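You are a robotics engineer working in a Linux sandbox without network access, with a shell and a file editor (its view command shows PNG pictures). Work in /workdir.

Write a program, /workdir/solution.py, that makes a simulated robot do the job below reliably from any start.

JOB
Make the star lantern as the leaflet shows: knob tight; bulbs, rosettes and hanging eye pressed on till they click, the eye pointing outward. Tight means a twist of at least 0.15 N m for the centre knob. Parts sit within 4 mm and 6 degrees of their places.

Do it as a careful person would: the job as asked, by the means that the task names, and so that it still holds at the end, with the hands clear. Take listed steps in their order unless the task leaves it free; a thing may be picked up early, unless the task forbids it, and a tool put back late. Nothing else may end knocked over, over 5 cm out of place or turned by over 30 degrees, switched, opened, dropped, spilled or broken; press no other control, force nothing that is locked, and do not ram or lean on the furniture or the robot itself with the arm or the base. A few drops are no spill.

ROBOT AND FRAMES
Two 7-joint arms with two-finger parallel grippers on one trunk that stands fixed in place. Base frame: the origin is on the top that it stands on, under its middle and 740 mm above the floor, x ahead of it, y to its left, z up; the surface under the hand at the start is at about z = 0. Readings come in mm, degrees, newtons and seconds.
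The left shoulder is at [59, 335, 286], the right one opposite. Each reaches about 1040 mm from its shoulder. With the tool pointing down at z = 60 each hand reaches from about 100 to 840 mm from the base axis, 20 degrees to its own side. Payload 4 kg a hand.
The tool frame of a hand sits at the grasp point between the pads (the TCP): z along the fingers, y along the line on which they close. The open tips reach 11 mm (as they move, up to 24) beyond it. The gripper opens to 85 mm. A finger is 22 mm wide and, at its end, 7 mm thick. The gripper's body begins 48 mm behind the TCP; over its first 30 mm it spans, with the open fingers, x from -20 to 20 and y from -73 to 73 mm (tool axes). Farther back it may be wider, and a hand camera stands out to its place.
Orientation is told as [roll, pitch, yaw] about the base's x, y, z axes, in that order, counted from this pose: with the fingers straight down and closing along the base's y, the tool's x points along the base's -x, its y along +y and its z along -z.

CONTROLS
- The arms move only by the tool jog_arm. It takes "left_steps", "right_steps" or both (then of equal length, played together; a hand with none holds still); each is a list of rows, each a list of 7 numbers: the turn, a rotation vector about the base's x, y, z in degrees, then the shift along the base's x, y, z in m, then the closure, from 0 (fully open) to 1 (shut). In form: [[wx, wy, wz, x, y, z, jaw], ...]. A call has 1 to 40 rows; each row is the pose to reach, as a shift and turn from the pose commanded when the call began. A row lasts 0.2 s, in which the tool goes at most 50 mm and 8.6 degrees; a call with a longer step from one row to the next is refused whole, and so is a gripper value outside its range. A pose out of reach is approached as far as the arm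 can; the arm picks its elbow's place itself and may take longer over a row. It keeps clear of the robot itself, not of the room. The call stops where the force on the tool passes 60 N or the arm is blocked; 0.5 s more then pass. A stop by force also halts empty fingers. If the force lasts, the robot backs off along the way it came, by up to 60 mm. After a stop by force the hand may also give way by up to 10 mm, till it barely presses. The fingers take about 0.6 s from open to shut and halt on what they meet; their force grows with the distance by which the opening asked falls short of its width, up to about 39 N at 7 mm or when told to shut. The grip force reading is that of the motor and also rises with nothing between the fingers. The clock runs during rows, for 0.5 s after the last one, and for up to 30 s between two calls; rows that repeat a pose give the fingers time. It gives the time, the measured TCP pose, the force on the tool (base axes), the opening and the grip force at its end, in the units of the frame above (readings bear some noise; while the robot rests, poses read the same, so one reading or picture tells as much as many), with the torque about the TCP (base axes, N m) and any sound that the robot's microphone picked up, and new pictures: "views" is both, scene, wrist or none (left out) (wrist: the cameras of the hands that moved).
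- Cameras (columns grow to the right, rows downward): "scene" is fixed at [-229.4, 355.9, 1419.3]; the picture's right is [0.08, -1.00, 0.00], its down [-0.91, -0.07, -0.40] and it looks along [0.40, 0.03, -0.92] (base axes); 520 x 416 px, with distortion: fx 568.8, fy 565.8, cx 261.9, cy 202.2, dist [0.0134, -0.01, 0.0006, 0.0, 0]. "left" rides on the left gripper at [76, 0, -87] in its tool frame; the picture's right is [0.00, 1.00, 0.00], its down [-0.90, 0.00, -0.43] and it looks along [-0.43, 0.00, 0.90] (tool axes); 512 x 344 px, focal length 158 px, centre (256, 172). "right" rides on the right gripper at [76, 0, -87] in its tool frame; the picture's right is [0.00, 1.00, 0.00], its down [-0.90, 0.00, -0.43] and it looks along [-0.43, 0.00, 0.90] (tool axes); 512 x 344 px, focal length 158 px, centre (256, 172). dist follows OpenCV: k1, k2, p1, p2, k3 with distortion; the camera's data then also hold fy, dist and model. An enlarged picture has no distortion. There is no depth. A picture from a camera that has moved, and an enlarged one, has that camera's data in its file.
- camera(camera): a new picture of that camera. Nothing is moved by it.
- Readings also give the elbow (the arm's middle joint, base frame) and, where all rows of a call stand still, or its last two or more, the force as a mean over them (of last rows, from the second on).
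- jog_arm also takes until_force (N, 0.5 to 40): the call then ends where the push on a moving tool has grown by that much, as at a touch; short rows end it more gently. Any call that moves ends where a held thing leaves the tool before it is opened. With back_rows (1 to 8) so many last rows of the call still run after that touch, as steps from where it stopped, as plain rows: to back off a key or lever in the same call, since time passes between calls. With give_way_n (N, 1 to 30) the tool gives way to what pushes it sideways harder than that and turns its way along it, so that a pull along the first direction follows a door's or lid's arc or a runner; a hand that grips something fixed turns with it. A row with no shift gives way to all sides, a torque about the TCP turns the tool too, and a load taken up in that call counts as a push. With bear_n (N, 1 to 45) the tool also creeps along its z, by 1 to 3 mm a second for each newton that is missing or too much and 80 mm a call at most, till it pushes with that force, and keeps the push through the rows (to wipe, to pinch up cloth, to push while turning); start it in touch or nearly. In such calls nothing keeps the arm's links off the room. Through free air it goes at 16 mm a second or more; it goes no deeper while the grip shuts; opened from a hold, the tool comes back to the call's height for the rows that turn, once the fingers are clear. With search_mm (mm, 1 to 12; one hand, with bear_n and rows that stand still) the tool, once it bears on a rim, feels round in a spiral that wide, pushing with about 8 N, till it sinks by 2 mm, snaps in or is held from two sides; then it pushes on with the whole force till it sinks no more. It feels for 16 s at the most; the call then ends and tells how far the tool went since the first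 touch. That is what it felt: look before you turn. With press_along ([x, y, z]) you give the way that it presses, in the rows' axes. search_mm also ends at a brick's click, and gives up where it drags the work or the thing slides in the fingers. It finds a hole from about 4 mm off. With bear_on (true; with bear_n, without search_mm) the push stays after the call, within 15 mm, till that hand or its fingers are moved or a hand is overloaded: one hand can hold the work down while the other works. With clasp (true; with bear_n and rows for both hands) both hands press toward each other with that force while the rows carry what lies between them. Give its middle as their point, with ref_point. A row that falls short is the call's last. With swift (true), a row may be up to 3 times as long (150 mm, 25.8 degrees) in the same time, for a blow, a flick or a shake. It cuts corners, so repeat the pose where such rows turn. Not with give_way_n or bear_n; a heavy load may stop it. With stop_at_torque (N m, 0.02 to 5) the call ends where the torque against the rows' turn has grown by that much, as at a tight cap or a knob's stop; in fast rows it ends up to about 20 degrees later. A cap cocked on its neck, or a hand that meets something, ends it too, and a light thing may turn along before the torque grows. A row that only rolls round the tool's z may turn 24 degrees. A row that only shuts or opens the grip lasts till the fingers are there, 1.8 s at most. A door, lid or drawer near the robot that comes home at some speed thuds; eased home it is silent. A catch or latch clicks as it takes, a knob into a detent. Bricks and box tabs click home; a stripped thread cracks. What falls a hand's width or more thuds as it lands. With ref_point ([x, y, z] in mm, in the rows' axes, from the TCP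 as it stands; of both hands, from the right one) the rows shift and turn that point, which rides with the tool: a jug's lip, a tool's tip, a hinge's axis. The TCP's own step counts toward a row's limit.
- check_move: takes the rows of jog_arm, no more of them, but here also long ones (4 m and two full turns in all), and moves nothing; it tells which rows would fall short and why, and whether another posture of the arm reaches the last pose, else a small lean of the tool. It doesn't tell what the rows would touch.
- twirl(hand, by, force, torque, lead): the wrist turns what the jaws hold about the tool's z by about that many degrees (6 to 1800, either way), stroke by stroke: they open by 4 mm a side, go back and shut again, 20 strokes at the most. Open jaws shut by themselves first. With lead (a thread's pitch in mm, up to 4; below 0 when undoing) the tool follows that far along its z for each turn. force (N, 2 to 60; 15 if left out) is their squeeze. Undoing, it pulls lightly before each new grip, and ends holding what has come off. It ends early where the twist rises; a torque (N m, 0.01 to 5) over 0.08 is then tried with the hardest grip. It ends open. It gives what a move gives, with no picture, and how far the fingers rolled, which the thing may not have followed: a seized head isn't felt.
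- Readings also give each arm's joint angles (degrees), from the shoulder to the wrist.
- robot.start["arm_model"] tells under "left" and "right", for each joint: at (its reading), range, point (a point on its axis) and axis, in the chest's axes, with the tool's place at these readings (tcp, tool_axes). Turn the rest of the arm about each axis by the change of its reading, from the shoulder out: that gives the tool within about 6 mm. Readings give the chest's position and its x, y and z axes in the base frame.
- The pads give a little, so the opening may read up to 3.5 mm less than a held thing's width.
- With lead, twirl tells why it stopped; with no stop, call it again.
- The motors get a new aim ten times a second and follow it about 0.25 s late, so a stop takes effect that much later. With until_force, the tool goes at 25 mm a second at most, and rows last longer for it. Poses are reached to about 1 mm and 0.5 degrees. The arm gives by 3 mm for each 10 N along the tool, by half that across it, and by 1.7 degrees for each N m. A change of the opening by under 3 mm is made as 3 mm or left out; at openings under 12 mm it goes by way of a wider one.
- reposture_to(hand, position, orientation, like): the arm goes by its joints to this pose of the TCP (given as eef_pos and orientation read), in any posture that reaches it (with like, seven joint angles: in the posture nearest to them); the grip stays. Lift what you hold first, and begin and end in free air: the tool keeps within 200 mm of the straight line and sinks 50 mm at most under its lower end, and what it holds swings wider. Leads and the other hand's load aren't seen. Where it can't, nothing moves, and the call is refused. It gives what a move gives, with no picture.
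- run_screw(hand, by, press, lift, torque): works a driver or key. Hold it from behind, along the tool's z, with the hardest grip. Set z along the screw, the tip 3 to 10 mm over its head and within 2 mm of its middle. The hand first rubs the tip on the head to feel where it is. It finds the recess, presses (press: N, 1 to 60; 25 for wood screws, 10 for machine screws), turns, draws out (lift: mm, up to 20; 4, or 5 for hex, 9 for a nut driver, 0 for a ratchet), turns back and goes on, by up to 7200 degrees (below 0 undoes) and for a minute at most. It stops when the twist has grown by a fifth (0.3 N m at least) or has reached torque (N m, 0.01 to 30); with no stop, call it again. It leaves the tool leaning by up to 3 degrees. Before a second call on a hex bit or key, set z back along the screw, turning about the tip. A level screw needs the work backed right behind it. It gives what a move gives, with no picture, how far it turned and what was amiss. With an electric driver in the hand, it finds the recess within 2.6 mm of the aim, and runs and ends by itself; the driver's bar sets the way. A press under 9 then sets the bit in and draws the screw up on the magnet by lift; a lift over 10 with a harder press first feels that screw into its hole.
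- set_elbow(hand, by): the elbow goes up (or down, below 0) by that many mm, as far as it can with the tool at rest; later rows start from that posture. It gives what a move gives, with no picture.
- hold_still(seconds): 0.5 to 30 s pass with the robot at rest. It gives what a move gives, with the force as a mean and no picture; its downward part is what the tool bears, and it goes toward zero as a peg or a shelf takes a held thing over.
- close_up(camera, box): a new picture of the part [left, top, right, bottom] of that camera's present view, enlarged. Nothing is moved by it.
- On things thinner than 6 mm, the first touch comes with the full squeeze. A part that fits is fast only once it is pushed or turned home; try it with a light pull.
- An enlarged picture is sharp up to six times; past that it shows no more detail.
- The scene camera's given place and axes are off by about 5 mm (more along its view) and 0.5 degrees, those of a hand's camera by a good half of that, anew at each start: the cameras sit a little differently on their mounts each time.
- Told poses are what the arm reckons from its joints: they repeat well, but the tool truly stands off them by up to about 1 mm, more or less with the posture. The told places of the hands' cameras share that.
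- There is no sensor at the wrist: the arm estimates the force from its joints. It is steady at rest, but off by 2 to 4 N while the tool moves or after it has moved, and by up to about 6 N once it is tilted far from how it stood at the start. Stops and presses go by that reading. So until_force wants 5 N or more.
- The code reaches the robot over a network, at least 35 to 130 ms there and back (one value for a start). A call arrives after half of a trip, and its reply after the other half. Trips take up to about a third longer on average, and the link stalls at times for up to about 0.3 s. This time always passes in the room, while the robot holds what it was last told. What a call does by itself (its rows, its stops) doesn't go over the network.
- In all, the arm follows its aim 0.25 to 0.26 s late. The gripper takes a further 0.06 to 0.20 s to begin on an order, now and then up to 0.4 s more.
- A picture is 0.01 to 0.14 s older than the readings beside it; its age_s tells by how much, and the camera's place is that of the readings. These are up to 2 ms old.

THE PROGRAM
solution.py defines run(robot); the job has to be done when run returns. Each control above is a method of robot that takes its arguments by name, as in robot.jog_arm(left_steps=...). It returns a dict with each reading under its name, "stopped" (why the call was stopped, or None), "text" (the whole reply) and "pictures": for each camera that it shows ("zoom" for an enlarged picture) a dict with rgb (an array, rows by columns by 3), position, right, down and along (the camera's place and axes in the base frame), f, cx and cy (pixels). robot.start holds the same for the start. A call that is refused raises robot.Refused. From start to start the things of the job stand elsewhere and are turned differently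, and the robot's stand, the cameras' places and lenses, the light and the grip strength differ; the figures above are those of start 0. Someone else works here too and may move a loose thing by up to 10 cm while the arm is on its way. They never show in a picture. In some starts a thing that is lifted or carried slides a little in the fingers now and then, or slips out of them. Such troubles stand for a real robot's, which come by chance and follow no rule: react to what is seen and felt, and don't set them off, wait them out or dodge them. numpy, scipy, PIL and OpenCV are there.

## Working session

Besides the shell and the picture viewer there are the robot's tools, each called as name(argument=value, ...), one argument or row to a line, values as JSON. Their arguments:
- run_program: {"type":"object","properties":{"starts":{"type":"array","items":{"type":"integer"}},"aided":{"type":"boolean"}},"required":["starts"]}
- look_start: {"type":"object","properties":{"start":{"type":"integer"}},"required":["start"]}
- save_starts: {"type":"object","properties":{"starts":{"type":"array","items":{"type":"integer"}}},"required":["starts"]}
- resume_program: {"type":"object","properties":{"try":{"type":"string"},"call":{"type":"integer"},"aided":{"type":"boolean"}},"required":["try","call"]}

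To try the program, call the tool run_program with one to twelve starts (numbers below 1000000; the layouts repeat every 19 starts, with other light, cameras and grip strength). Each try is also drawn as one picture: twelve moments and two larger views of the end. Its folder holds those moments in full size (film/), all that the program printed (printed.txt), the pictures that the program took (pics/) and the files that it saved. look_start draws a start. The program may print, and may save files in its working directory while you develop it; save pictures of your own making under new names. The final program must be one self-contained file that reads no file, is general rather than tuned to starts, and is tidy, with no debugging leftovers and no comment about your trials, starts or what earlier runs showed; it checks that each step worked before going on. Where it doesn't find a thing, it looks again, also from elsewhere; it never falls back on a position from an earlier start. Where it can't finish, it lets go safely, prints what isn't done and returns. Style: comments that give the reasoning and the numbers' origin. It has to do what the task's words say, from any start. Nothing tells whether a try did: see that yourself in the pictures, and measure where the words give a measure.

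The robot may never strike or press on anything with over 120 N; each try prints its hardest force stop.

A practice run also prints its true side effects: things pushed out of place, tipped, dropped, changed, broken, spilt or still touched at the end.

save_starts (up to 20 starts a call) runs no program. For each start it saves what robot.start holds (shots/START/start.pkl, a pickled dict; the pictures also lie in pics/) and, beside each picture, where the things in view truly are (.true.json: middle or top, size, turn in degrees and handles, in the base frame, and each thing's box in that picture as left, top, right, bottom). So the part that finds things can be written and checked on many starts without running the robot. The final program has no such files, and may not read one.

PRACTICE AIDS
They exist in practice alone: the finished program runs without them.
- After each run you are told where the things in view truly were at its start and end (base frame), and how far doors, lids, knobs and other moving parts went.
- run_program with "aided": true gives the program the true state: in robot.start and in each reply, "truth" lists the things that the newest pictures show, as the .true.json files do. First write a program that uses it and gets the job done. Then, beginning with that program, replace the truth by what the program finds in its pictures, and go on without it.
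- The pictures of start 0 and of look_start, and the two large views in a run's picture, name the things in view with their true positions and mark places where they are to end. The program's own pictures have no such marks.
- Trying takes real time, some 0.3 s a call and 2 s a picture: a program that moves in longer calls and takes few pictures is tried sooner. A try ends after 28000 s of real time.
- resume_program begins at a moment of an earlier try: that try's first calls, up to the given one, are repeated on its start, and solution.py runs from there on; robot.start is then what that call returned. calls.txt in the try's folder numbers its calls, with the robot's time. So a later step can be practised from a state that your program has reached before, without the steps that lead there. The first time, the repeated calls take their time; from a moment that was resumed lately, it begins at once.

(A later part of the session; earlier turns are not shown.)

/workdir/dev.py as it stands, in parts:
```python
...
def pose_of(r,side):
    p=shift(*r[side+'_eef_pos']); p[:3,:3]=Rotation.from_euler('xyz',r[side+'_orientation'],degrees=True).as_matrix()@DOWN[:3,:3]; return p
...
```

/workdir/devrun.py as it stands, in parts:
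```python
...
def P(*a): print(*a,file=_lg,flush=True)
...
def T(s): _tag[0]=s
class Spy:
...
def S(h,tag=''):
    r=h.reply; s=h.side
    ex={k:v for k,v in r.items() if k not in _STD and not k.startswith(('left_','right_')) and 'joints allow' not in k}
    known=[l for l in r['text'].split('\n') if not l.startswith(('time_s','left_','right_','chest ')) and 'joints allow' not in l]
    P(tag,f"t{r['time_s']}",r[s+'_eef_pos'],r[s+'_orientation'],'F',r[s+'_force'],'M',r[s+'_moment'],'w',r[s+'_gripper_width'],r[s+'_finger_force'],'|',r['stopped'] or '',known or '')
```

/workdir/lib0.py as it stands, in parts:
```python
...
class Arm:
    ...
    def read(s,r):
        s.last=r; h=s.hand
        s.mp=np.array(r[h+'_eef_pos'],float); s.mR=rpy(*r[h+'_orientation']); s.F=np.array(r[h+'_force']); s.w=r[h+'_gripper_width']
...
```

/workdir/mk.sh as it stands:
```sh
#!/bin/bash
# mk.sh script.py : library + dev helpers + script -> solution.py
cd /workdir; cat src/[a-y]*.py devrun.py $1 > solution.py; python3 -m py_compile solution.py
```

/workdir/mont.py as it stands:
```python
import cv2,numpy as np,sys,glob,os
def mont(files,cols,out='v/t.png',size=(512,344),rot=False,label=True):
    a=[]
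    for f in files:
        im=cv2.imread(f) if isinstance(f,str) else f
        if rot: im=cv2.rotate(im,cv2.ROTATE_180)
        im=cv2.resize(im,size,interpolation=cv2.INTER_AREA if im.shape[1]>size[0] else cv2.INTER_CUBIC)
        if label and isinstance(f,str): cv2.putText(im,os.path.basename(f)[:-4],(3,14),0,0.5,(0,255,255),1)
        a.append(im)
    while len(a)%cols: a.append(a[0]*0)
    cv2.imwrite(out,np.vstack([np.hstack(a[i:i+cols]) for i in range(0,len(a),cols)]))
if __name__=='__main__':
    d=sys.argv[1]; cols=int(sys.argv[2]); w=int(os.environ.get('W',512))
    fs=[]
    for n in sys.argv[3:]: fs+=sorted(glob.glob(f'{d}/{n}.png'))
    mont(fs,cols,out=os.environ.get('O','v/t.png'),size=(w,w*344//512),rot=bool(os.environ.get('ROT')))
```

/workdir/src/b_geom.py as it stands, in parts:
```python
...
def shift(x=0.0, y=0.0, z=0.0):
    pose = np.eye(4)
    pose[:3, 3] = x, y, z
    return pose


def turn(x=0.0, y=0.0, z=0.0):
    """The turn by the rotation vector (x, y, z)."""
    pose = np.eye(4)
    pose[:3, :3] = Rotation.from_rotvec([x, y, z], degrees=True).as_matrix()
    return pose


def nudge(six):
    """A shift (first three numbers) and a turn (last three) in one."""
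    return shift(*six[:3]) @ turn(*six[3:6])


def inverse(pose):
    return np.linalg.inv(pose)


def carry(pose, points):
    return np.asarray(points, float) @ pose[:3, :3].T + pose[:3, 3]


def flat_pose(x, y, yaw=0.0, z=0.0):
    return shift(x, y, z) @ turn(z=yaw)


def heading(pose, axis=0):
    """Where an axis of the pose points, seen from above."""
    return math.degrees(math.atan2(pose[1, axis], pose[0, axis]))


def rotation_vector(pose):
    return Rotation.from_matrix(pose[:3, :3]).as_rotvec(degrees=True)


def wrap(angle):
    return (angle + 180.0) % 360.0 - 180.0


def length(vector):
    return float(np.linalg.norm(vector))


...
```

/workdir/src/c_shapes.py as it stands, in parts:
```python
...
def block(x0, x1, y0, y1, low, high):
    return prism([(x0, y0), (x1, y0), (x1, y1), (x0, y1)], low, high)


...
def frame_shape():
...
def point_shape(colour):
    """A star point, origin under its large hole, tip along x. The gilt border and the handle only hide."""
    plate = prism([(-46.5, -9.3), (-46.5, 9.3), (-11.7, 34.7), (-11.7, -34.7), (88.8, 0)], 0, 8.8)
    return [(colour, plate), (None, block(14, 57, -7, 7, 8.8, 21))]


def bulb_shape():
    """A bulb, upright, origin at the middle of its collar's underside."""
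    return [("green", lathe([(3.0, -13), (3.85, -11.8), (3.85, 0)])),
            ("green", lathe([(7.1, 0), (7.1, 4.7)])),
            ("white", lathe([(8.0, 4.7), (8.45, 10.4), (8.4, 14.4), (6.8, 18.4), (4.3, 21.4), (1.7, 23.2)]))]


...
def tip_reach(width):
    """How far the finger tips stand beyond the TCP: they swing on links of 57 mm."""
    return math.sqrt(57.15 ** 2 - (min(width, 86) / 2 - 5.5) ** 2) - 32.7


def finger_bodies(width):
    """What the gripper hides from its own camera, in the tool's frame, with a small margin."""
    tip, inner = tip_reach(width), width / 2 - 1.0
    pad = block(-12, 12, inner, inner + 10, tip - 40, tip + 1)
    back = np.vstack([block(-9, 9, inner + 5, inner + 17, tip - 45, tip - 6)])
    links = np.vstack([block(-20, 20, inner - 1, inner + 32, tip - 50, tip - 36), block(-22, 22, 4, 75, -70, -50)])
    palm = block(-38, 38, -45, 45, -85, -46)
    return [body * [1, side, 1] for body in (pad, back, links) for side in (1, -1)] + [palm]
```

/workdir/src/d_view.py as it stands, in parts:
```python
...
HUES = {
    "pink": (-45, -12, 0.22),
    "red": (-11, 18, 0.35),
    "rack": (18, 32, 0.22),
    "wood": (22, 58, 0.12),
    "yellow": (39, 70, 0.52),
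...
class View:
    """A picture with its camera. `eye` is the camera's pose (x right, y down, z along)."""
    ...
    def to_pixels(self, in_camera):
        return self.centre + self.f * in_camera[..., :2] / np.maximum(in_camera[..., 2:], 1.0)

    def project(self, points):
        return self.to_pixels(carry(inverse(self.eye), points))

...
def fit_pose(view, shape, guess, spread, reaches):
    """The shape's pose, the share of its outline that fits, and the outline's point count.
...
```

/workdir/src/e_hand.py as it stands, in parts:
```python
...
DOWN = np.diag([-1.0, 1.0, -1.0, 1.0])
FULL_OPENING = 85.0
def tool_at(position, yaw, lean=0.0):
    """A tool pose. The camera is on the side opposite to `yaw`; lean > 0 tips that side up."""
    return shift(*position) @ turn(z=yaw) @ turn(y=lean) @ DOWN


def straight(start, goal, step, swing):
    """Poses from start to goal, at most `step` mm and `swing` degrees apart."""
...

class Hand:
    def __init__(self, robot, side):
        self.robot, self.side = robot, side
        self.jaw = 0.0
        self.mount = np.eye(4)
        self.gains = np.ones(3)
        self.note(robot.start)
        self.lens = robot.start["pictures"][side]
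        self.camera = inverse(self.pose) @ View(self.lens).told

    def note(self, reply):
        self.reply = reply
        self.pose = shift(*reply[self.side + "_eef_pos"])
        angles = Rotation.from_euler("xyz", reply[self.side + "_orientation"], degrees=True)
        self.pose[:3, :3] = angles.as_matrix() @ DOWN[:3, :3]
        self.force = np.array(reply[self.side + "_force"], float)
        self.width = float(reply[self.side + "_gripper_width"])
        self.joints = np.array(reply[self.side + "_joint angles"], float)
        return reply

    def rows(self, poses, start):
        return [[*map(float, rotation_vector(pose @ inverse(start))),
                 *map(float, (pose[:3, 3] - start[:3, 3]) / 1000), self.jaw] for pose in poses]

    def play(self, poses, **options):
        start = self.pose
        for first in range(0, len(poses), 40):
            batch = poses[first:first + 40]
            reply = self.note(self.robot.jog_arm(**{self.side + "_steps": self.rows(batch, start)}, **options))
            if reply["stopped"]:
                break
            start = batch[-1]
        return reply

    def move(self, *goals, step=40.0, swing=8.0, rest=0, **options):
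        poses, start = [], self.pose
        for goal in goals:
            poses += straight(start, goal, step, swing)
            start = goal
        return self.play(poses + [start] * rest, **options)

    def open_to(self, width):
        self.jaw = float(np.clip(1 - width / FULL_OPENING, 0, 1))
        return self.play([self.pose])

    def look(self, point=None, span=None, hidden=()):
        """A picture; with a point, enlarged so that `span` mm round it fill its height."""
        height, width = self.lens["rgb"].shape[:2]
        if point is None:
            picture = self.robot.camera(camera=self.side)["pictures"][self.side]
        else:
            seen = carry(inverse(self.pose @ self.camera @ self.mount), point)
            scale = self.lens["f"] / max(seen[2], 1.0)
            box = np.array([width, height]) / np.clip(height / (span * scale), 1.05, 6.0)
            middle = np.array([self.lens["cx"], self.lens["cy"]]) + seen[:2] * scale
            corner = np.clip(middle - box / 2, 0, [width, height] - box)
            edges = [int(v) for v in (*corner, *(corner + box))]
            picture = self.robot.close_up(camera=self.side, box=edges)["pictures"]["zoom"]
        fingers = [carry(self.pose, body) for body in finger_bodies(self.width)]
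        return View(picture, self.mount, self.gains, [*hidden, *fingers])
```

View /workdir/v/t.png

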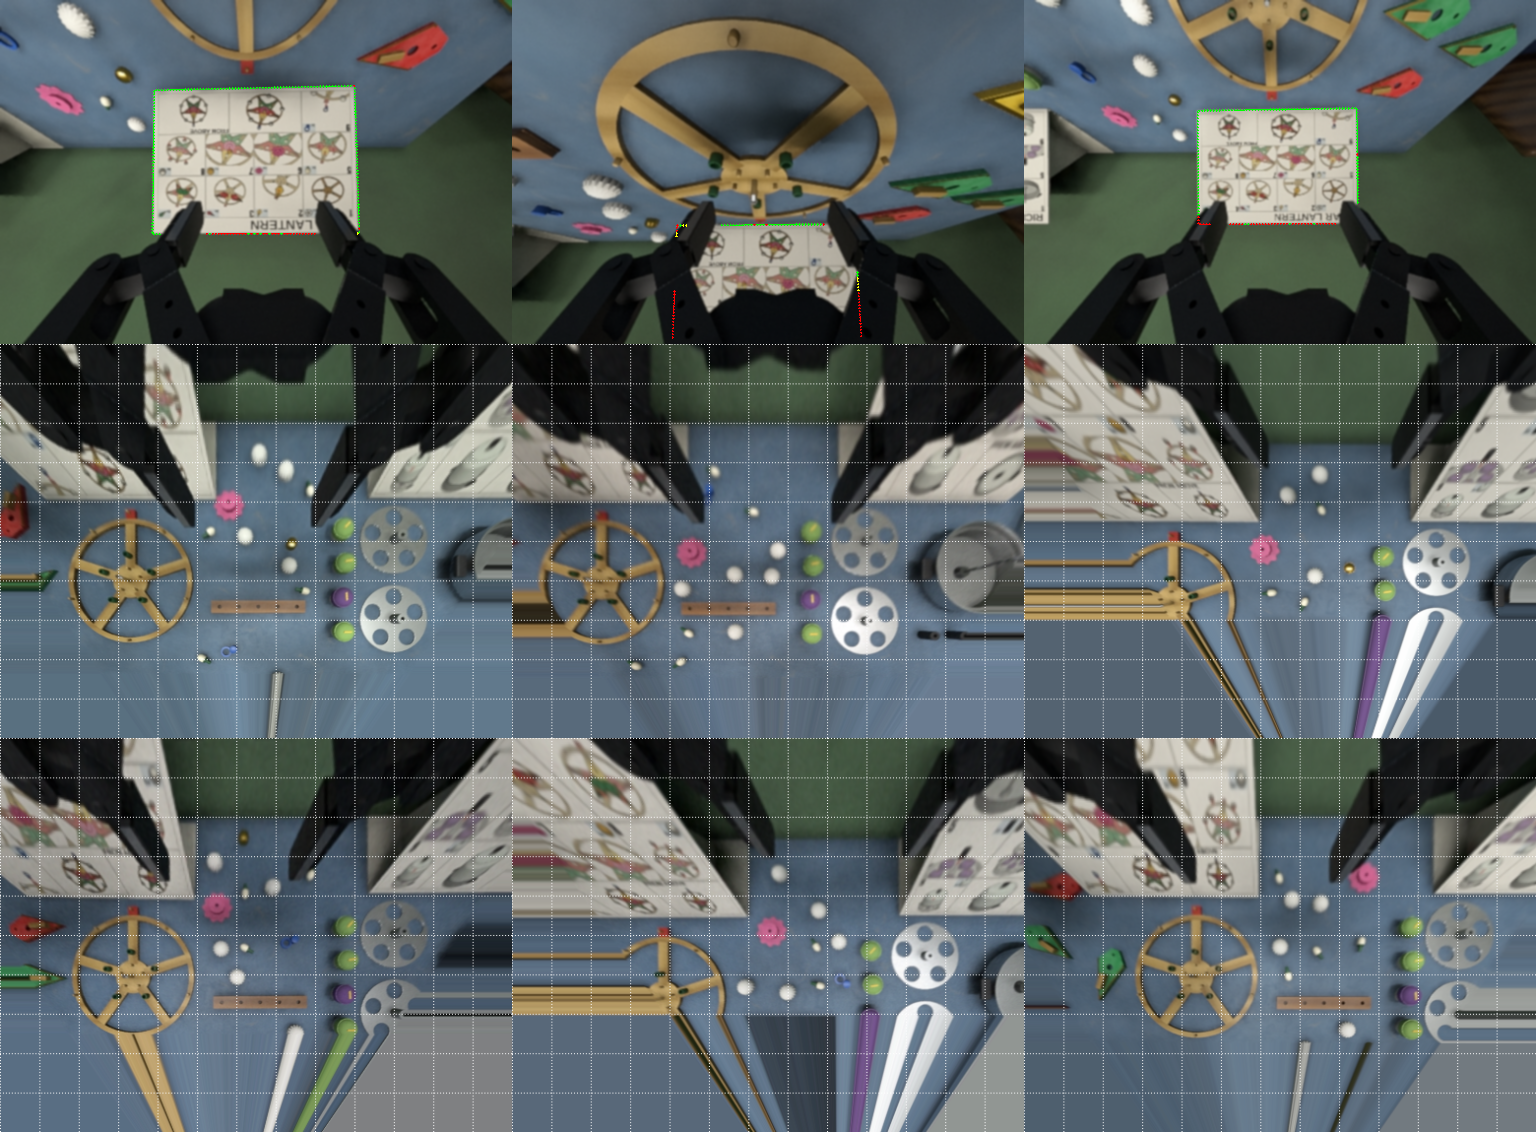

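```bash
cd /workdir; cat > t5.py <<'E'
from dev import *
def balls(width):
    tip=tip_reach(width); half=width/2
    b=[[0,s*(half+5),tip-11,13] for s in (1,-1)]+[[0,s*(half+10),tip-33,17] for s in (1,-1)]+[[0,s*(0.3*half+38),-42,25] for s in(1,-1)]
    b+=[[0,0,-75,42],[0,0,-115,42],[76,0,-97,30],[45,0,-125,22],[52,30,-160,26],[52,-30,-160,26]]+[[0,0,z,48] for z in(-160,-210,-260,-310)]
    return np.array(b,float)
ims=[]
for i,side in [(8,'left'),(12,'left'),(11,'right'),(3,'left')]:
    s=pickle.load(open(f'shots/{i}/start.pkl','rb')); v=View(s['pictures']['scene']); T=pose_of(s,side); k=4
    im=cv2.resize(s['pictures']['scene']['rgb'][:,:,::-1],None,fx=k,fy=k,interpolation=cv2.INTER_CUBIC); im=(255*(im/255)**.6).astype(np.uint8)
    for b in balls(85):
        c=carry(inverse(v.eye)@T,b[:3]); u=(v.to_pixels(c)+.5)*k
        cv2.circle(im,tuple(u.astype(int)),int(b[3]*v.f/c[2]*k),(0,255,255),1)
    u=((v.project(carry(T,[0,0,-90]))+.5)*k).astype(int); im=cv2.copyMakeBorder(im,400,400,400,400,0)
    ims.append(im[u[1]+100:u[1]+700,u[0]+160:u[0]+640])
mont(ims,4,size=(384,480))
E
python3 t5.py
```

```text
(no output)
```

View /workdir/v/t.png

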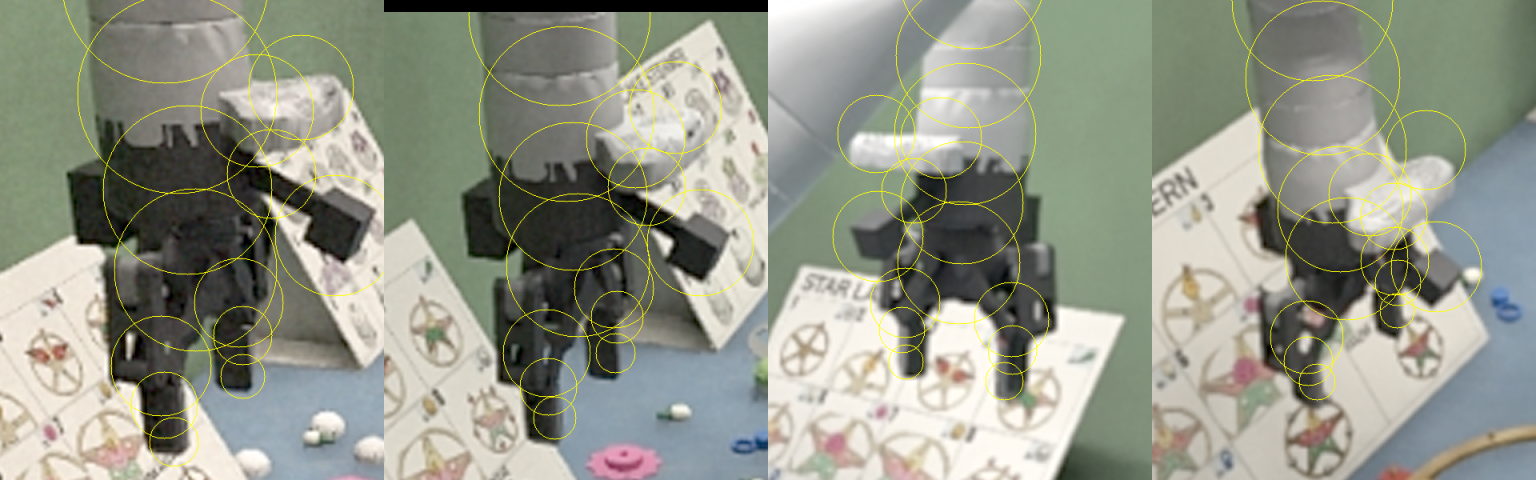

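```bash
cd /workdir; python3 - <<'E'
s=open('src/c_shapes.py').read()
s=s[:s.index('def finger_bodies')]+'''def finger_bodies(width):
    """What the gripper hides from its own camera, in the tool's frame, with a small margin."""
    tip, inner = tip_reach(width), width / 2 - 1.0
    pad = block(-12, 12, inner, inner + 10, tip - 40, tip + 1)
    back = block(-9, 9, inner + 5, inner + 17, tip - 45, tip - 6)
    links = np.vstack([block(-15, 15, inner, inner + 30, tip - 50, tip - 36), block(-20, 20, 4, 75, -70, -55)])
    palm = block(-20, 30, -45, 45, -85, -62)
    return [body * [1, side, 1] for body in (pad, back, links) for side in (1, -1)] + [palm]


def hand_balls(width):
    """Balls (x, y, z, radius) that enclose gripper, camera and wrist, in the tool's frame."""
    tip, half = tip_reach(width), width / 2
    finger = [(half + 10, tip - 33, 17), (0.3 * half + 36, -40, 23), (0.15 * half + 42, -66, 24)]
    return np.array([(0, side * y, z, radius) for y, z, radius in finger for side in (1, -1)]
                    + [(0, 0, -82, 40), (0, 0, -115, 42), (-42, 0, -105, 23), (81, 0, -98, 22), (48, 0, -125, 20)]
                    + [(52, y, -160, 26) for y in (30, -30)] + [(0, 0, z, 48) for z in range(-160, -311, -50)], float)

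'''
open('src/c_shapes.py','w').write(s)
s=open('src/e_hand.py').read()
s=s[:s.index('class Hand')]+'''class Hand:
    def __init__(self, robot, side):
        self.robot, self.side = robot, side
        self.jaw = 0.0
        self.mount = np.eye(4)
        self.gains = np.ones(3)
        self.note(robot.start)
        self.aim, self.trust = self.pose, 3
        self.lens = robot.start["pictures"][side]
        self.camera = inverse(self.pose) @ View(self.lens).told
        model = robot.start["arm_model"][side]
        points, axes = np.array(model["point"]), np.array(model["axis"])
        self.shoulder = points[1] + robot.start["chest position"]
        self.upper, self.fore = length(points[3] - points[1]), length(points[5] - points[3])
        self.wrist = length(model["tcp"] - points[5])
        # The two arms count their rolling joints in opposite senses.
        self.senses = np.sign([axes[4] @ (points[5] - points[3]), axes[6] @ (model["tcp"] - points[5])])

    def note(self, reply):
        self.reply = reply
        self.pose = shift(*reply[self.side + "_eef_pos"])
        angles = Rotation.from_euler("xyz", reply[self.side + "_orientation"], degrees=True)
        self.pose[:3, :3] = angles.as_matrix() @ DOWN[:3, :3]
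        self.force = np.array(reply[self.side + "_force"], float)
        self.width = float(reply[self.side + "_gripper_width"])
        self.joints = np.array(reply[self.side + "_joint angles"], float)
        return reply

    def rows(self, poses):
        return [[*map(float, rotation_vector(pose @ inverse(self.aim))),
                 *map(float, (pose[:3, 3] - self.aim[:3, 3]) / 1000), self.jaw] for pose in poses]

    def resync(self):
        self.aim, self.trust = self.pose, 0

    def play(self, poses, **options):
        """Runs through the poses, one a row."""
        for first in range(0, len(poses), 40):
            batch = poses[first:first + 40]
            reply = self.note(self.robot.jog_arm(**{self.side + "_steps": self.rows(batch)}, **options))
            self.aim = batch[-1]
            if reply["stopped"] or "bear_n" in options:
                self.resync()
                return reply
        # The tool stops some 0.3 mm off its aim, by chance. Correcting each such error would double
        # it, so the aim is only drawn toward the readings by an average over the last few.
        off = inverse(self.aim) @ self.pose
        error = np.concatenate([off[:3, 3], rotation_vector(off)])
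        if np.abs(error).max() > 2.5:
            self.resync()
        else:
            self.aim = self.aim @ nudge(error / min(self.trust + 1.5, 7))
            self.trust += 1
        return reply

    def move(self, *goals, step=40.0, swing=8.0, rest=0, **options):
        poses, start = [], self.aim
        for goal in goals:
            poses += straight(start, goal, step, swing)
            start = goal
        return self.play(poses + [start] * rest, **options)

    def open_to(self, width):
        self.jaw = float(np.clip(1 - width / FULL_OPENING, 0, 1))
        return self.play([self.aim])

    def posture(self, pose):
        """With the elbow upright over the line from shoulder to wrist: how far that line is inside
        its limits (mm), the wrist's bend, and the roll of the wrist's two rolling joints together."""
        line = pose[:3, 3] - self.wrist * pose[:3, 2] - self.shoulder
        span = length(line)
        # The elbow bends by 2 to 145 degrees.
        shortest = math.sqrt(self.upper ** 2 + self.fore ** 2 + 2 * self.upper * self.fore * math.cos(math.radians(145)))
        room = min(span - shortest, self.upper + self.fore - span)
        axis = np.cross([0, 0, 1], line)
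        axis /= max(length(axis), 1e-6)
        cosine = np.clip((self.fore ** 2 + span ** 2 - self.upper ** 2) / (2 * self.fore * span), -1, 1)
        forearm = Rotation.from_rotvec(axis * math.acos(cosine)).apply(line / span)
        hinge = np.cross(forearm, pose[:3, 2])
        bend = math.atan2(length(hinge), forearm @ pose[:3, 2])
        carried = Rotation.from_rotvec(hinge / max(length(hinge), 1e-6) * bend).apply(axis)
        roll = math.degrees(math.atan2(np.cross(carried, -pose[:3, 1]) @ pose[:3, 2], carried @ -pose[:3, 1]))
        return room, math.degrees(bend), roll

    def strain(self, pose):
        """0 for an easy pose, 1 and over for one that the arm can't be trusted to reach."""
        room, bend, roll = self.posture(pose)
        return max(0.0, (60 - room) / 50, (bend - 85) / 25, (abs(roll) - 130) / 100)

    def polar(self, pose, roll):
        """The pose as the wrist's bearing and distance from the shoulder, the TCP's height, the tool's
        lean (two numbers) and its twist, this counted on through full turns as the joints' roll is."""
        line = pose[:3, 3] - self.wrist * pose[:3, 2] - self.shoulder
        bearing = math.degrees(math.atan2(line[1], line[0]))
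        seen = turn(z=-bearing) @ pose
        lean = np.cross([0, 0, -1], seen[:3, 2])
        lean *= math.degrees(math.atan2(length(lean), -seen[2, 2])) / max(length(lean), 1e-9)
        twist = -heading(turn(*-lean) @ seen)
        return np.array([bearing, length(line[:2]), pose[2, 3], *lean[:2], roll + wrap(twist - roll)])

    def from_polar(self, numbers):
        bearing, distance, height, lean_x, lean_y, twist = numbers
        pose = turn(z=bearing) @ turn(lean_x, lean_y) @ turn(z=180 - twist) @ DOWN
        pose[:3, 3] = self.shoulder + carry(turn(z=bearing), [distance, 0, 0]) + self.wrist * pose[:3, 2]
        pose[2, 3] = height
        return pose

    def sweep(self, start, goal):
        """Poses on a curve round the shoulder that never winds the wrist against its stop."""
        rolled = self.senses @ self.joints[[4, 6]]
        first, last = self.polar(start, rolled), self.polar(goal, self.posture(goal)[2])
        marks = [self.from_polar(first + (last - first) * part) for part in np.linspace(0, 1, 9)]
        need = max(max(length(b[:3, 3] - a[:3, 3]) / 42, length(rotation_vector(b @ inverse(a))) / 8)
                   for a, b in zip(marks, marks[1:]))
        count = max(1, math.ceil(8 * need))
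        return [self.from_polar(first + (last - first) * k / count) for k in range(1, count + 1)]

'''+s[s.index('    def look('):]
open('src/e_hand.py','w').write(s)
E
cat > t6.py <<'E'
from dev import *
class Rb: pass
for i in [0,15,3]:
    r=Rb(); r.start=pickle.load(open(f'shots/{i}/start.pkl','rb'))
    for s in ['left','right']:
        h=Hand(r,s); print(h.senses,h.joints,np.array(h.posture(h.pose)),h.polar(h.pose,h.senses@h.joints[[4,6]]))
        g=tool_at([400,-50,100],77,35); p=h.sweep(h.pose,g); print(len(p),np.abs(p[-1]-g).max(),np.array(h.posture(g)),h.polar(g,h.posture(g)[2]))
E
python3 t6.py
cat > ex1.py <<'E'
ML=nudge([-3.29,-1.72,0.08,0.09,0.16,-0.07]); MR=nudge([-1.18,-0.3,2.08,0.02,0.14,0.08])
HUES['yellow']=(30,75,.15)
def go(h,goal,z=110):
    up=h.aim.copy(); up[2,3]=max(up[2,3],z); over=goal.copy(); over[2,3]=max(z,goal[2,3])
    h.play(straight(h.aim,up,40,8)+h.sweep(up,over)+straight(over,goal,40,8)+[goal])
    P('   go',h.side,h.joints,'nom',np.array(h.posture(goal)),'err',h.pose[:3,3]-goal[:3,3],h.reply['stopped'] or '')
def run(robot):
    robot=Spy(robot); L=Hand(robot,'left'); R=Hand(robot,'right'); L.mount=ML; R.mount=MR
    go(R,tool_at([420,-504,320],155))
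    F=flat_pose(395.3,-40.05,.25); placed=[]
    for k,(c,x,y,a) in zip([0,1,4,2,3],[('yellow',284,196,-89),('red',536,226,-80),('red',304,354,-74),('green',460,344,-90),('green',414,212,-91)]):
        star=flat_pose(x,y,a)@shift(-20.9); sh=point_shape(c); grip=tool_at([27,0,35],0)
        L.jaw=1-30/85
        go(L,shift(z=35)@star@grip); T(f'pre{k}'); v=L.look(carry(star,[15,0,8]),150)
        star,s,n=fit_pose(v,sh,star,[5,5,.01,.01,.01,3],(4,2,1)); P('star',star[:3,3],heading(star),s,n)
        L.move(star@grip,step=15,rest=1); L.open_to(0); S(L,'shut')
        held=inverse(L.pose)@star; seat=turn(z=72*k)@shift(60.8,0,7.9)
        goal=lambda dz: F@shift(z=dz)@seat@inverse(held)
        go(L,goal(24))
        T(f'h{k}'); v=L.look(carry(L.pose@held,[-10,0,8]),90)
        p,s,n=fit_pose(v,sh,L.pose@held,[2,2,.5,.5,1,2],(3,1.5,1)); h=inverse(L.pose)@p
        P('held',held[:3,3],h[:3,3],rotation_vector(inverse(held)@h),s,n); held=h
        T(f'fr{k}'); v=L.look(carry(F@seat,[-30,0,10]),200,[carry(L.pose@held,b) for _,b in sh])
        F,s,n=fit_pose(v,frame_shape()+placed,F,[3,3,.3,.05,.05,1],(3,1.5,1)); P('frame',F[:3,3],heading(F),s,n)
        L.move(goal(16),rest=1); L.move(goal(-2),step=1.5,until_force=6)
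        at=(inverse(F@seat)@L.pose@held)[:3,3]; P('at',at)
        if at[2]>2:
            L.play([L.aim]*2,bear_n=8,search_mm=4); S(L,'search'); P('at',(inverse(F@seat)@L.pose@held)[:3,3])
        L.open_to(26); L.move(shift(z=40)@L.aim)
        placed+=[(cc,carry(seat,b)) for cc,b in sh]
    go(L,tool_at([420,504,320],205))
    P('calls',robot.n)
    # bulb
    sh=bulb_shape(); lying=lambda x,y,a: flat_pose(x,y,a)@shift(5,0,8.5)@turn(y=-90)
    B=lying(418,-0,0)
    B=lying(633,-362,-29); R.jaw=1-30/85
    go(R,tool_at([633,-362,70],151,20)); T('b0'); v=R.look(B[:3,3],70)
    B,s,n=fit_pose(v,sh,B,[.01,5,5,5,.01,.01],(4,2,1)); P('bulb',B[:3,3],heading(B,2),s,n)
    G=carry(B,[0,0,12]); G[2]=8.5
    g=tool_at(G,heading(B,2),55)@shift(5.5,0,-(24.3-5))
    go(R,shift(z=30)@g); T('b1'); v=R.look(B[:3,3],70)
    B,s,n=fit_pose(v,sh,B,[.01,5,5,5,.01,.01],(4,2,1)); P('bulb',B[:3,3],heading(B,2),s,n)
    G=carry(B,[0,0,12]); G[2]=8.5
    g=tool_at(G,heading(B,2),55)@shift(5.5,0,-(24.3-5))
    R.move(g,step=5,until_force=6); S(R,'down'); R.open_to(0); S(R,'shut')
    held=inverse(R.pose)@B; T('b2'); R.look(B[:3,3],70)
    R.move(shift(z=40)@R.aim); T('b3'); v=R.look(carry(R.pose,held[:3,3]),60)
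    p,s,n=fit_pose(v,sh,R.pose@held,[1,1,2,3,5,.01],(3,1.5,1)); h=inverse(R.pose)@p; P('held',held[:3,3],h[:3,3],rotation_vector(inverse(held)@h),s,n)
    seat=turn(z=72*3)@shift(60.8,0,20.8)
    best=min(range(0,360,10),key=lambda a:abs(wrap(heading(F@seat@turn(z=a)@inverse(held),2)-90)))
    seat=seat@turn(z=best); goal=lambda dz: F@shift(z=dz)@seat@inverse(held)
    go(R,goal(22)); S(R,'hover'); T('b4'); v=R.look(carry(F@seat,[0,0,15]),70)
    p,s,n=fit_pose(v,sh,R.pose@held,[1,1,2,3,5,.01],(3,1.5,1)); h=inverse(R.pose)@p; P('held',held[:3,3],h[:3,3],rotation_vector(inverse(held)@h),s,n)
    T('b5'); v=R.look(carry(F@seat,[0,0,0]),200,[carry(R.pose@held,b) for _,b in sh])
    F2,s,n=fit_pose(v,frame_shape()+placed,F,[3,3,.3,.05,.05,1],(3,1.5,1)); P('frame',F2[:3,3],heading(F2),s,n)
    F=F2
    P('calls',robot.n)
    R.move(goal(15),rest=1); R.move(goal(-1),step=1,until_force=5); S(R,'in'); P('at',(inverse(F@seat)@R.pose@held)[:3,3]); T('b6'); R.look(carry(F@seat,[0,0,5]),60)
    R.open_to(28); T('b7'); R.look(carry(F@seat,[0,0,5]),60)
    R.move(shift(z=30)@R.aim); T('b8'); R.look(carry(F@seat,[0,0,5]),60)
    R.jaw=1; top=carry(F@seat,[0,0,23.2])
    go(R,tool_at(top+[0,0,24.4+10],-90)); R.move(tool_at(top+[0,0,22],-90),step=1,until_force=5); S(R,'touch'); P(R.pose[2,3]-24.4-top[2])
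    for f in (6,10,15,20,25):
        R.play([R.aim]*4,bear_n=f); S(R,f'bear{f}'); P(R.pose[2,3]-24.4-top[2])
    R.move(shift(z=30)@R.aim); T('b9'); R.look(top,60)
E
./mk.sh ex1.py
```

```text
[1. 1.] [  -7.2   29.3   33.    85.1  -16.4   70.4 -137.6] [ 186.58   68.33 -152.67] [  27.33  483.93  234.9     0.      0.   -152.67]
36 8.526512829121202e-14 [197.81  39.61  63.69] [-29.12 435.84 100.   -33.62  -9.72  73.88]
[-1. -1.] [ 50.3  28.   -0.6  80.8   0.3  71.2 129. ] [ 171.09   71.21 -128.45] [  51.45  495.13  246.7     0.      0.   -128.45]
36 5.684341886080802e-14 [139.92  86.27 143.96] [ 50.53 591.43 100.   -15.6   31.33 153.53]
[1. 1.] [ 11.2  25.9 -29.6  88.1  13.3  69.4 137. ] [203.43  68.38 148.26] [-31.74 457.53 247.5    0.     0.   148.26]
11 1.1368683772161603e-13 [196.5   39.47  63.6 ] [-29.27 434.5  100.   -33.6   -9.8   73.73]
[-1. -1.] [-30.7  21.9 -71.9  88.5  20.8  84.6 138.2] [ 206.97   81.01 -159.61] [  20.41  381.02  342.3     0.09   -0.03 -159.69]
37 1.1368683772161603e-13 [135.    86.92 143.18] [ 50.08 596.46 100.   -15.84  31.21 153.08]
[1. 1.] [  -7.5   31.    32.7   82.1  -17.    71.9 -138.2] [ 174.29   69.59 -153.25] [  26.69  497.28  235.7     0.09   -0.04 -153.31]
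36 8.526512829121202e-14 [197.75  39.62  63.68] [-29.13 435.75 100.   -33.62  -9.72  73.87]
[-1. -1.] [ 51.2  26.2   1.7  78.2  -0.8  75.5 130.5] [ 160.54   75.54 -129.01] [  50.99  490.94  275.      0.      0.   -129.01]
36 5.684341886080802e-14 [140.05  86.27 143.98] [ 50.55 591.3  100.   -15.59  31.34 153.55]
```

```bash
cd /workdir && ls && cat mk.sh && cat devrun.py && cat ex1.py
```

```text
__pycache__
dev.py
devrun.py
dump.py
ex1.py
lib0.py
mk.sh
mont.py
pics
runs
shots
solution.py
src
start0
t1.py
t2.py
t3.py
t4.py
t5.py
t6.py
v
#!/bin/bash
# mk.sh script.py : library + dev helpers + script -> solution.py
cd /workdir; cat src/[a-y]*.py devrun.py $1 > solution.py; python3 -m py_compile solution.py

# ---- dev only ----
import pickle as _pk
_lg=open('log.txt','w')
np.set_printoptions(precision=2,suppress=True,linewidth=200)
def P(*a): print(*a,file=_lg,flush=True)
_tag=['']
def T(s): _tag[0]=s
class Spy:
    def __init__(s,r): s.r=r; s.start=r.start; s.Refused=r.Refused; s.n=0; s.last=r.start
    def __getattr__(s,name):
        f=getattr(s.r,name)
        def g(**k):
            out=f(**k); s.n+=1
            for c,p in (out.get('pictures') or {}).items():
                nm=_tag[0] or f'p{s.n:04d}'; _tag[0]=''
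                cv2.imwrite(nm+'.png',p['rgb'][:,:,::-1]); _pk.dump({**p,'reply':{a:b for a,b in s.last.items() if a not in('pictures','truth','arm_model')}},open(nm+'.pkl','wb'))
            if 'left_eef_pos' in out: s.last=out
            return out
        return g
_STD={'stopped','text','time_s','pictures','truth','chest position','chest axes'}
def S(h,tag=''):
    r=h.reply; s=h.side
    ex={k:v for k,v in r.items() if k not in _STD and not k.startswith(('left_','right_')) and 'joints allow' not in k}
    known=[l for l in r['text'].split('\n') if not l.startswith(('time_s','left_','right_','chest ')) and 'joints allow' not in l]
    P(tag,f"t{r['time_s']}",r[s+'_eef_pos'],r[s+'_orientation'],'F',r[s+'_force'],'M',r[s+'_moment'],'w',r[s+'_gripper_width'],r[s+'_finger_force'],'|',r['stopped'] or '',known or '')
ML=nudge([-3.29,-1.72,0.08,0.09,0.16,-0.07]); MR=nudge([-1.18,-0.3,2.08,0.02,0.14,0.08])
HUES['yellow']=(30,75,.15)
def go(h,goal,z=110):
    up=h.aim.copy(); up[2,3]=max(up[2,3],z); over=goal.copy(); over[2,3]=max(z,goal[2,3])
    h.play(straight(h.aim,up,40,8)+h.sweep(up,over)+straight(over,goal,40,8)+[goal])
    P('   go',h.side,h.joints,'nom',np.array(h.posture(goal)),'err',h.pose[:3,3]-goal[:3,3],h.reply['stopped'] or '')
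def run(robot):
    robot=Spy(robot); L=Hand(robot,'left'); R=Hand(robot,'right'); L.mount=ML; R.mount=MR
    go(R,tool_at([420,-504,320],155))
    F=flat_pose(395.3,-40.05,.25); placed=[]
    for k,(c,x,y,a) in zip([0,1,4,2,3],[('yellow',284,196,-89),('red',536,226,-80),('red',304,354,-74),('green',460,344,-90),('green',414,212,-91)]):
        star=flat_pose(x,y,a)@shift(-20.9); sh=point_shape(c); grip=tool_at([27,0,35],0)
        L.jaw=1-30/85
        go(L,shift(z=35)@star@grip); T(f'pre{k}'); v=L.look(carry(star,[15,0,8]),150)
        star,s,n=fit_pose(v,sh,star,[5,5,.01,.01,.01,3],(4,2,1)); P('star',star[:3,3],heading(star),s,n)
        L.move(star@grip,step=15,rest=1); L.open_to(0); S(L,'shut')
        held=inverse(L.pose)@star; seat=turn(z=72*k)@shift(60.8,0,7.9)
        goal=lambda dz: F@shift(z=dz)@seat@inverse(held)
        go(L,goal(24))
        T(f'h{k}'); v=L.look(carry(L.pose@held,[-10,0,8]),90)
        p,s,n=fit_pose(v,sh,L.pose@held,[2,2,.5,.5,1,2],(3,1.5,1)); h=inverse(L.pose)@p
        P('held',held[:3,3],h[:3,3],rotation_vector(inverse(held)@h),s,n); held=h
        T(f'fr{k}'); v=L.look(carry(F@seat,[-30,0,10]),200,[carry(L.pose@held,b) for _,b in sh])
        F,s,n=fit_pose(v,frame_shape()+placed,F,[3,3,.3,.05,.05,1],(3,1.5,1)); P('frame',F[:3,3],heading(F),s,n)
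        L.move(goal(16),rest=1); L.move(goal(-2),step=1.5,until_force=6)
        at=(inverse(F@seat)@L.pose@held)[:3,3]; P('at',at)
        if at[2]>2:
            L.play([L.aim]*2,bear_n=8,search_mm=4); S(L,'search'); P('at',(inverse(F@seat)@L.pose@held)[:3,3])
        L.open_to(26); L.move(shift(z=40)@L.aim)
        placed+=[(cc,carry(seat,b)) for cc,b in sh]
    go(L,tool_at([420,504,320],205))
    P('calls',robot.n)
    # bulb
    sh=bulb_shape(); lying=lambda x,y,a: flat_pose(x,y,a)@shift(5,0,8.5)@turn(y=-90)
    B=lying(418,-0,0)
    B=lying(633,-362,-29); R.jaw=1-30/85
    go(R,tool_at([633,-362,70],151,20)); T('b0'); v=R.look(B[:3,3],70)
    B,s,n=fit_pose(v,sh,B,[.01,5,5,5,.01,.01],(4,2,1)); P('bulb',B[:3,3],heading(B,2),s,n)
    G=carry(B,[0,0,12]); G[2]=8.5
    g=tool_at(G,heading(B,2),55)@shift(5.5,0,-(24.3-5))
    go(R,shift(z=30)@g); T('b1'); v=R.look(B[:3,3],70)
    B,s,n=fit_pose(v,sh,B,[.01,5,5,5,.01,.01],(4,2,1)); P('bulb',B[:3,3],heading(B,2),s,n)
    G=carry(B,[0,0,12]); G[2]=8.5
    g=tool_at(G,heading(B,2),55)@shift(5.5,0,-(24.3-5))
    R.move(g,step=5,until_force=6); S(R,'down'); R.open_to(0); S(R,'shut')
    held=inverse(R.pose)@B; T('b2'); R.look(B[:3,3],70)
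    R.move(shift(z=40)@R.aim); T('b3'); v=R.look(carry(R.pose,held[:3,3]),60)
    p,s,n=fit_pose(v,sh,R.pose@held,[1,1,2,3,5,.01],(3,1.5,1)); h=inverse(R.pose)@p; P('held',held[:3,3],h[:3,3],rotation_vector(inverse(held)@h),s,n)
    seat=turn(z=72*3)@shift(60.8,0,20.8)
    best=min(range(0,360,10),key=lambda a:abs(wrap(heading(F@seat@turn(z=a)@inverse(held),2)-90)))
    seat=seat@turn(z=best); goal=lambda dz: F@shift(z=dz)@seat@inverse(held)
    go(R,goal(22)); S(R,'hover'); T('b4'); v=R.look(carry(F@seat,[0,0,15]),70)
    p,s,n=fit_pose(v,sh,R.pose@held,[1,1,2,3,5,.01],(3,1.5,1)); h=inverse(R.pose)@p; P('held',held[:3,3],h[:3,3],rotation_vector(inverse(held)@h),s,n)
    T('b5'); v=R.look(carry(F@seat,[0,0,0]),200,[carry(R.pose@held,b) for _,b in sh])
    F2,s,n=fit_pose(v,frame_shape()+placed,F,[3,3,.3,.05,.05,1],(3,1.5,1)); P('frame',F2[:3,3],heading(F2),s,n)
    F=F2
    P('calls',robot.n)
    R.move(goal(15),rest=1); R.move(goal(-1),step=1,until_force=5); S(R,'in'); P('at',(inverse(F@seat)@R.pose@held)[:3,3]); T('b6'); R.look(carry(F@seat,[0,0,5]),60)
    R.open_to(28); T('b7'); R.look(carry(F@seat,[0,0,5]),60)
    R.move(shift(z=30)@R.aim); T('b8'); R.look(carry(F@seat,[0,0,5]),60)
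    R.jaw=1; top=carry(F@seat,[0,0,23.2])
    go(R,tool_at(top+[0,0,24.4+10],-90)); R.move(tool_at(top+[0,0,22],-90),step=1,until_force=5); S(R,'touch'); P(R.pose[2,3]-24.4-top[2])
    for f in (6,10,15,20,25):
        R.play([R.aim]*4,bear_n=f); S(R,f'bear{f}'); P(R.pose[2,3]-24.4-top[2])
    R.move(shift(z=30)@R.aim); T('b9'); R.look(top,60)
```

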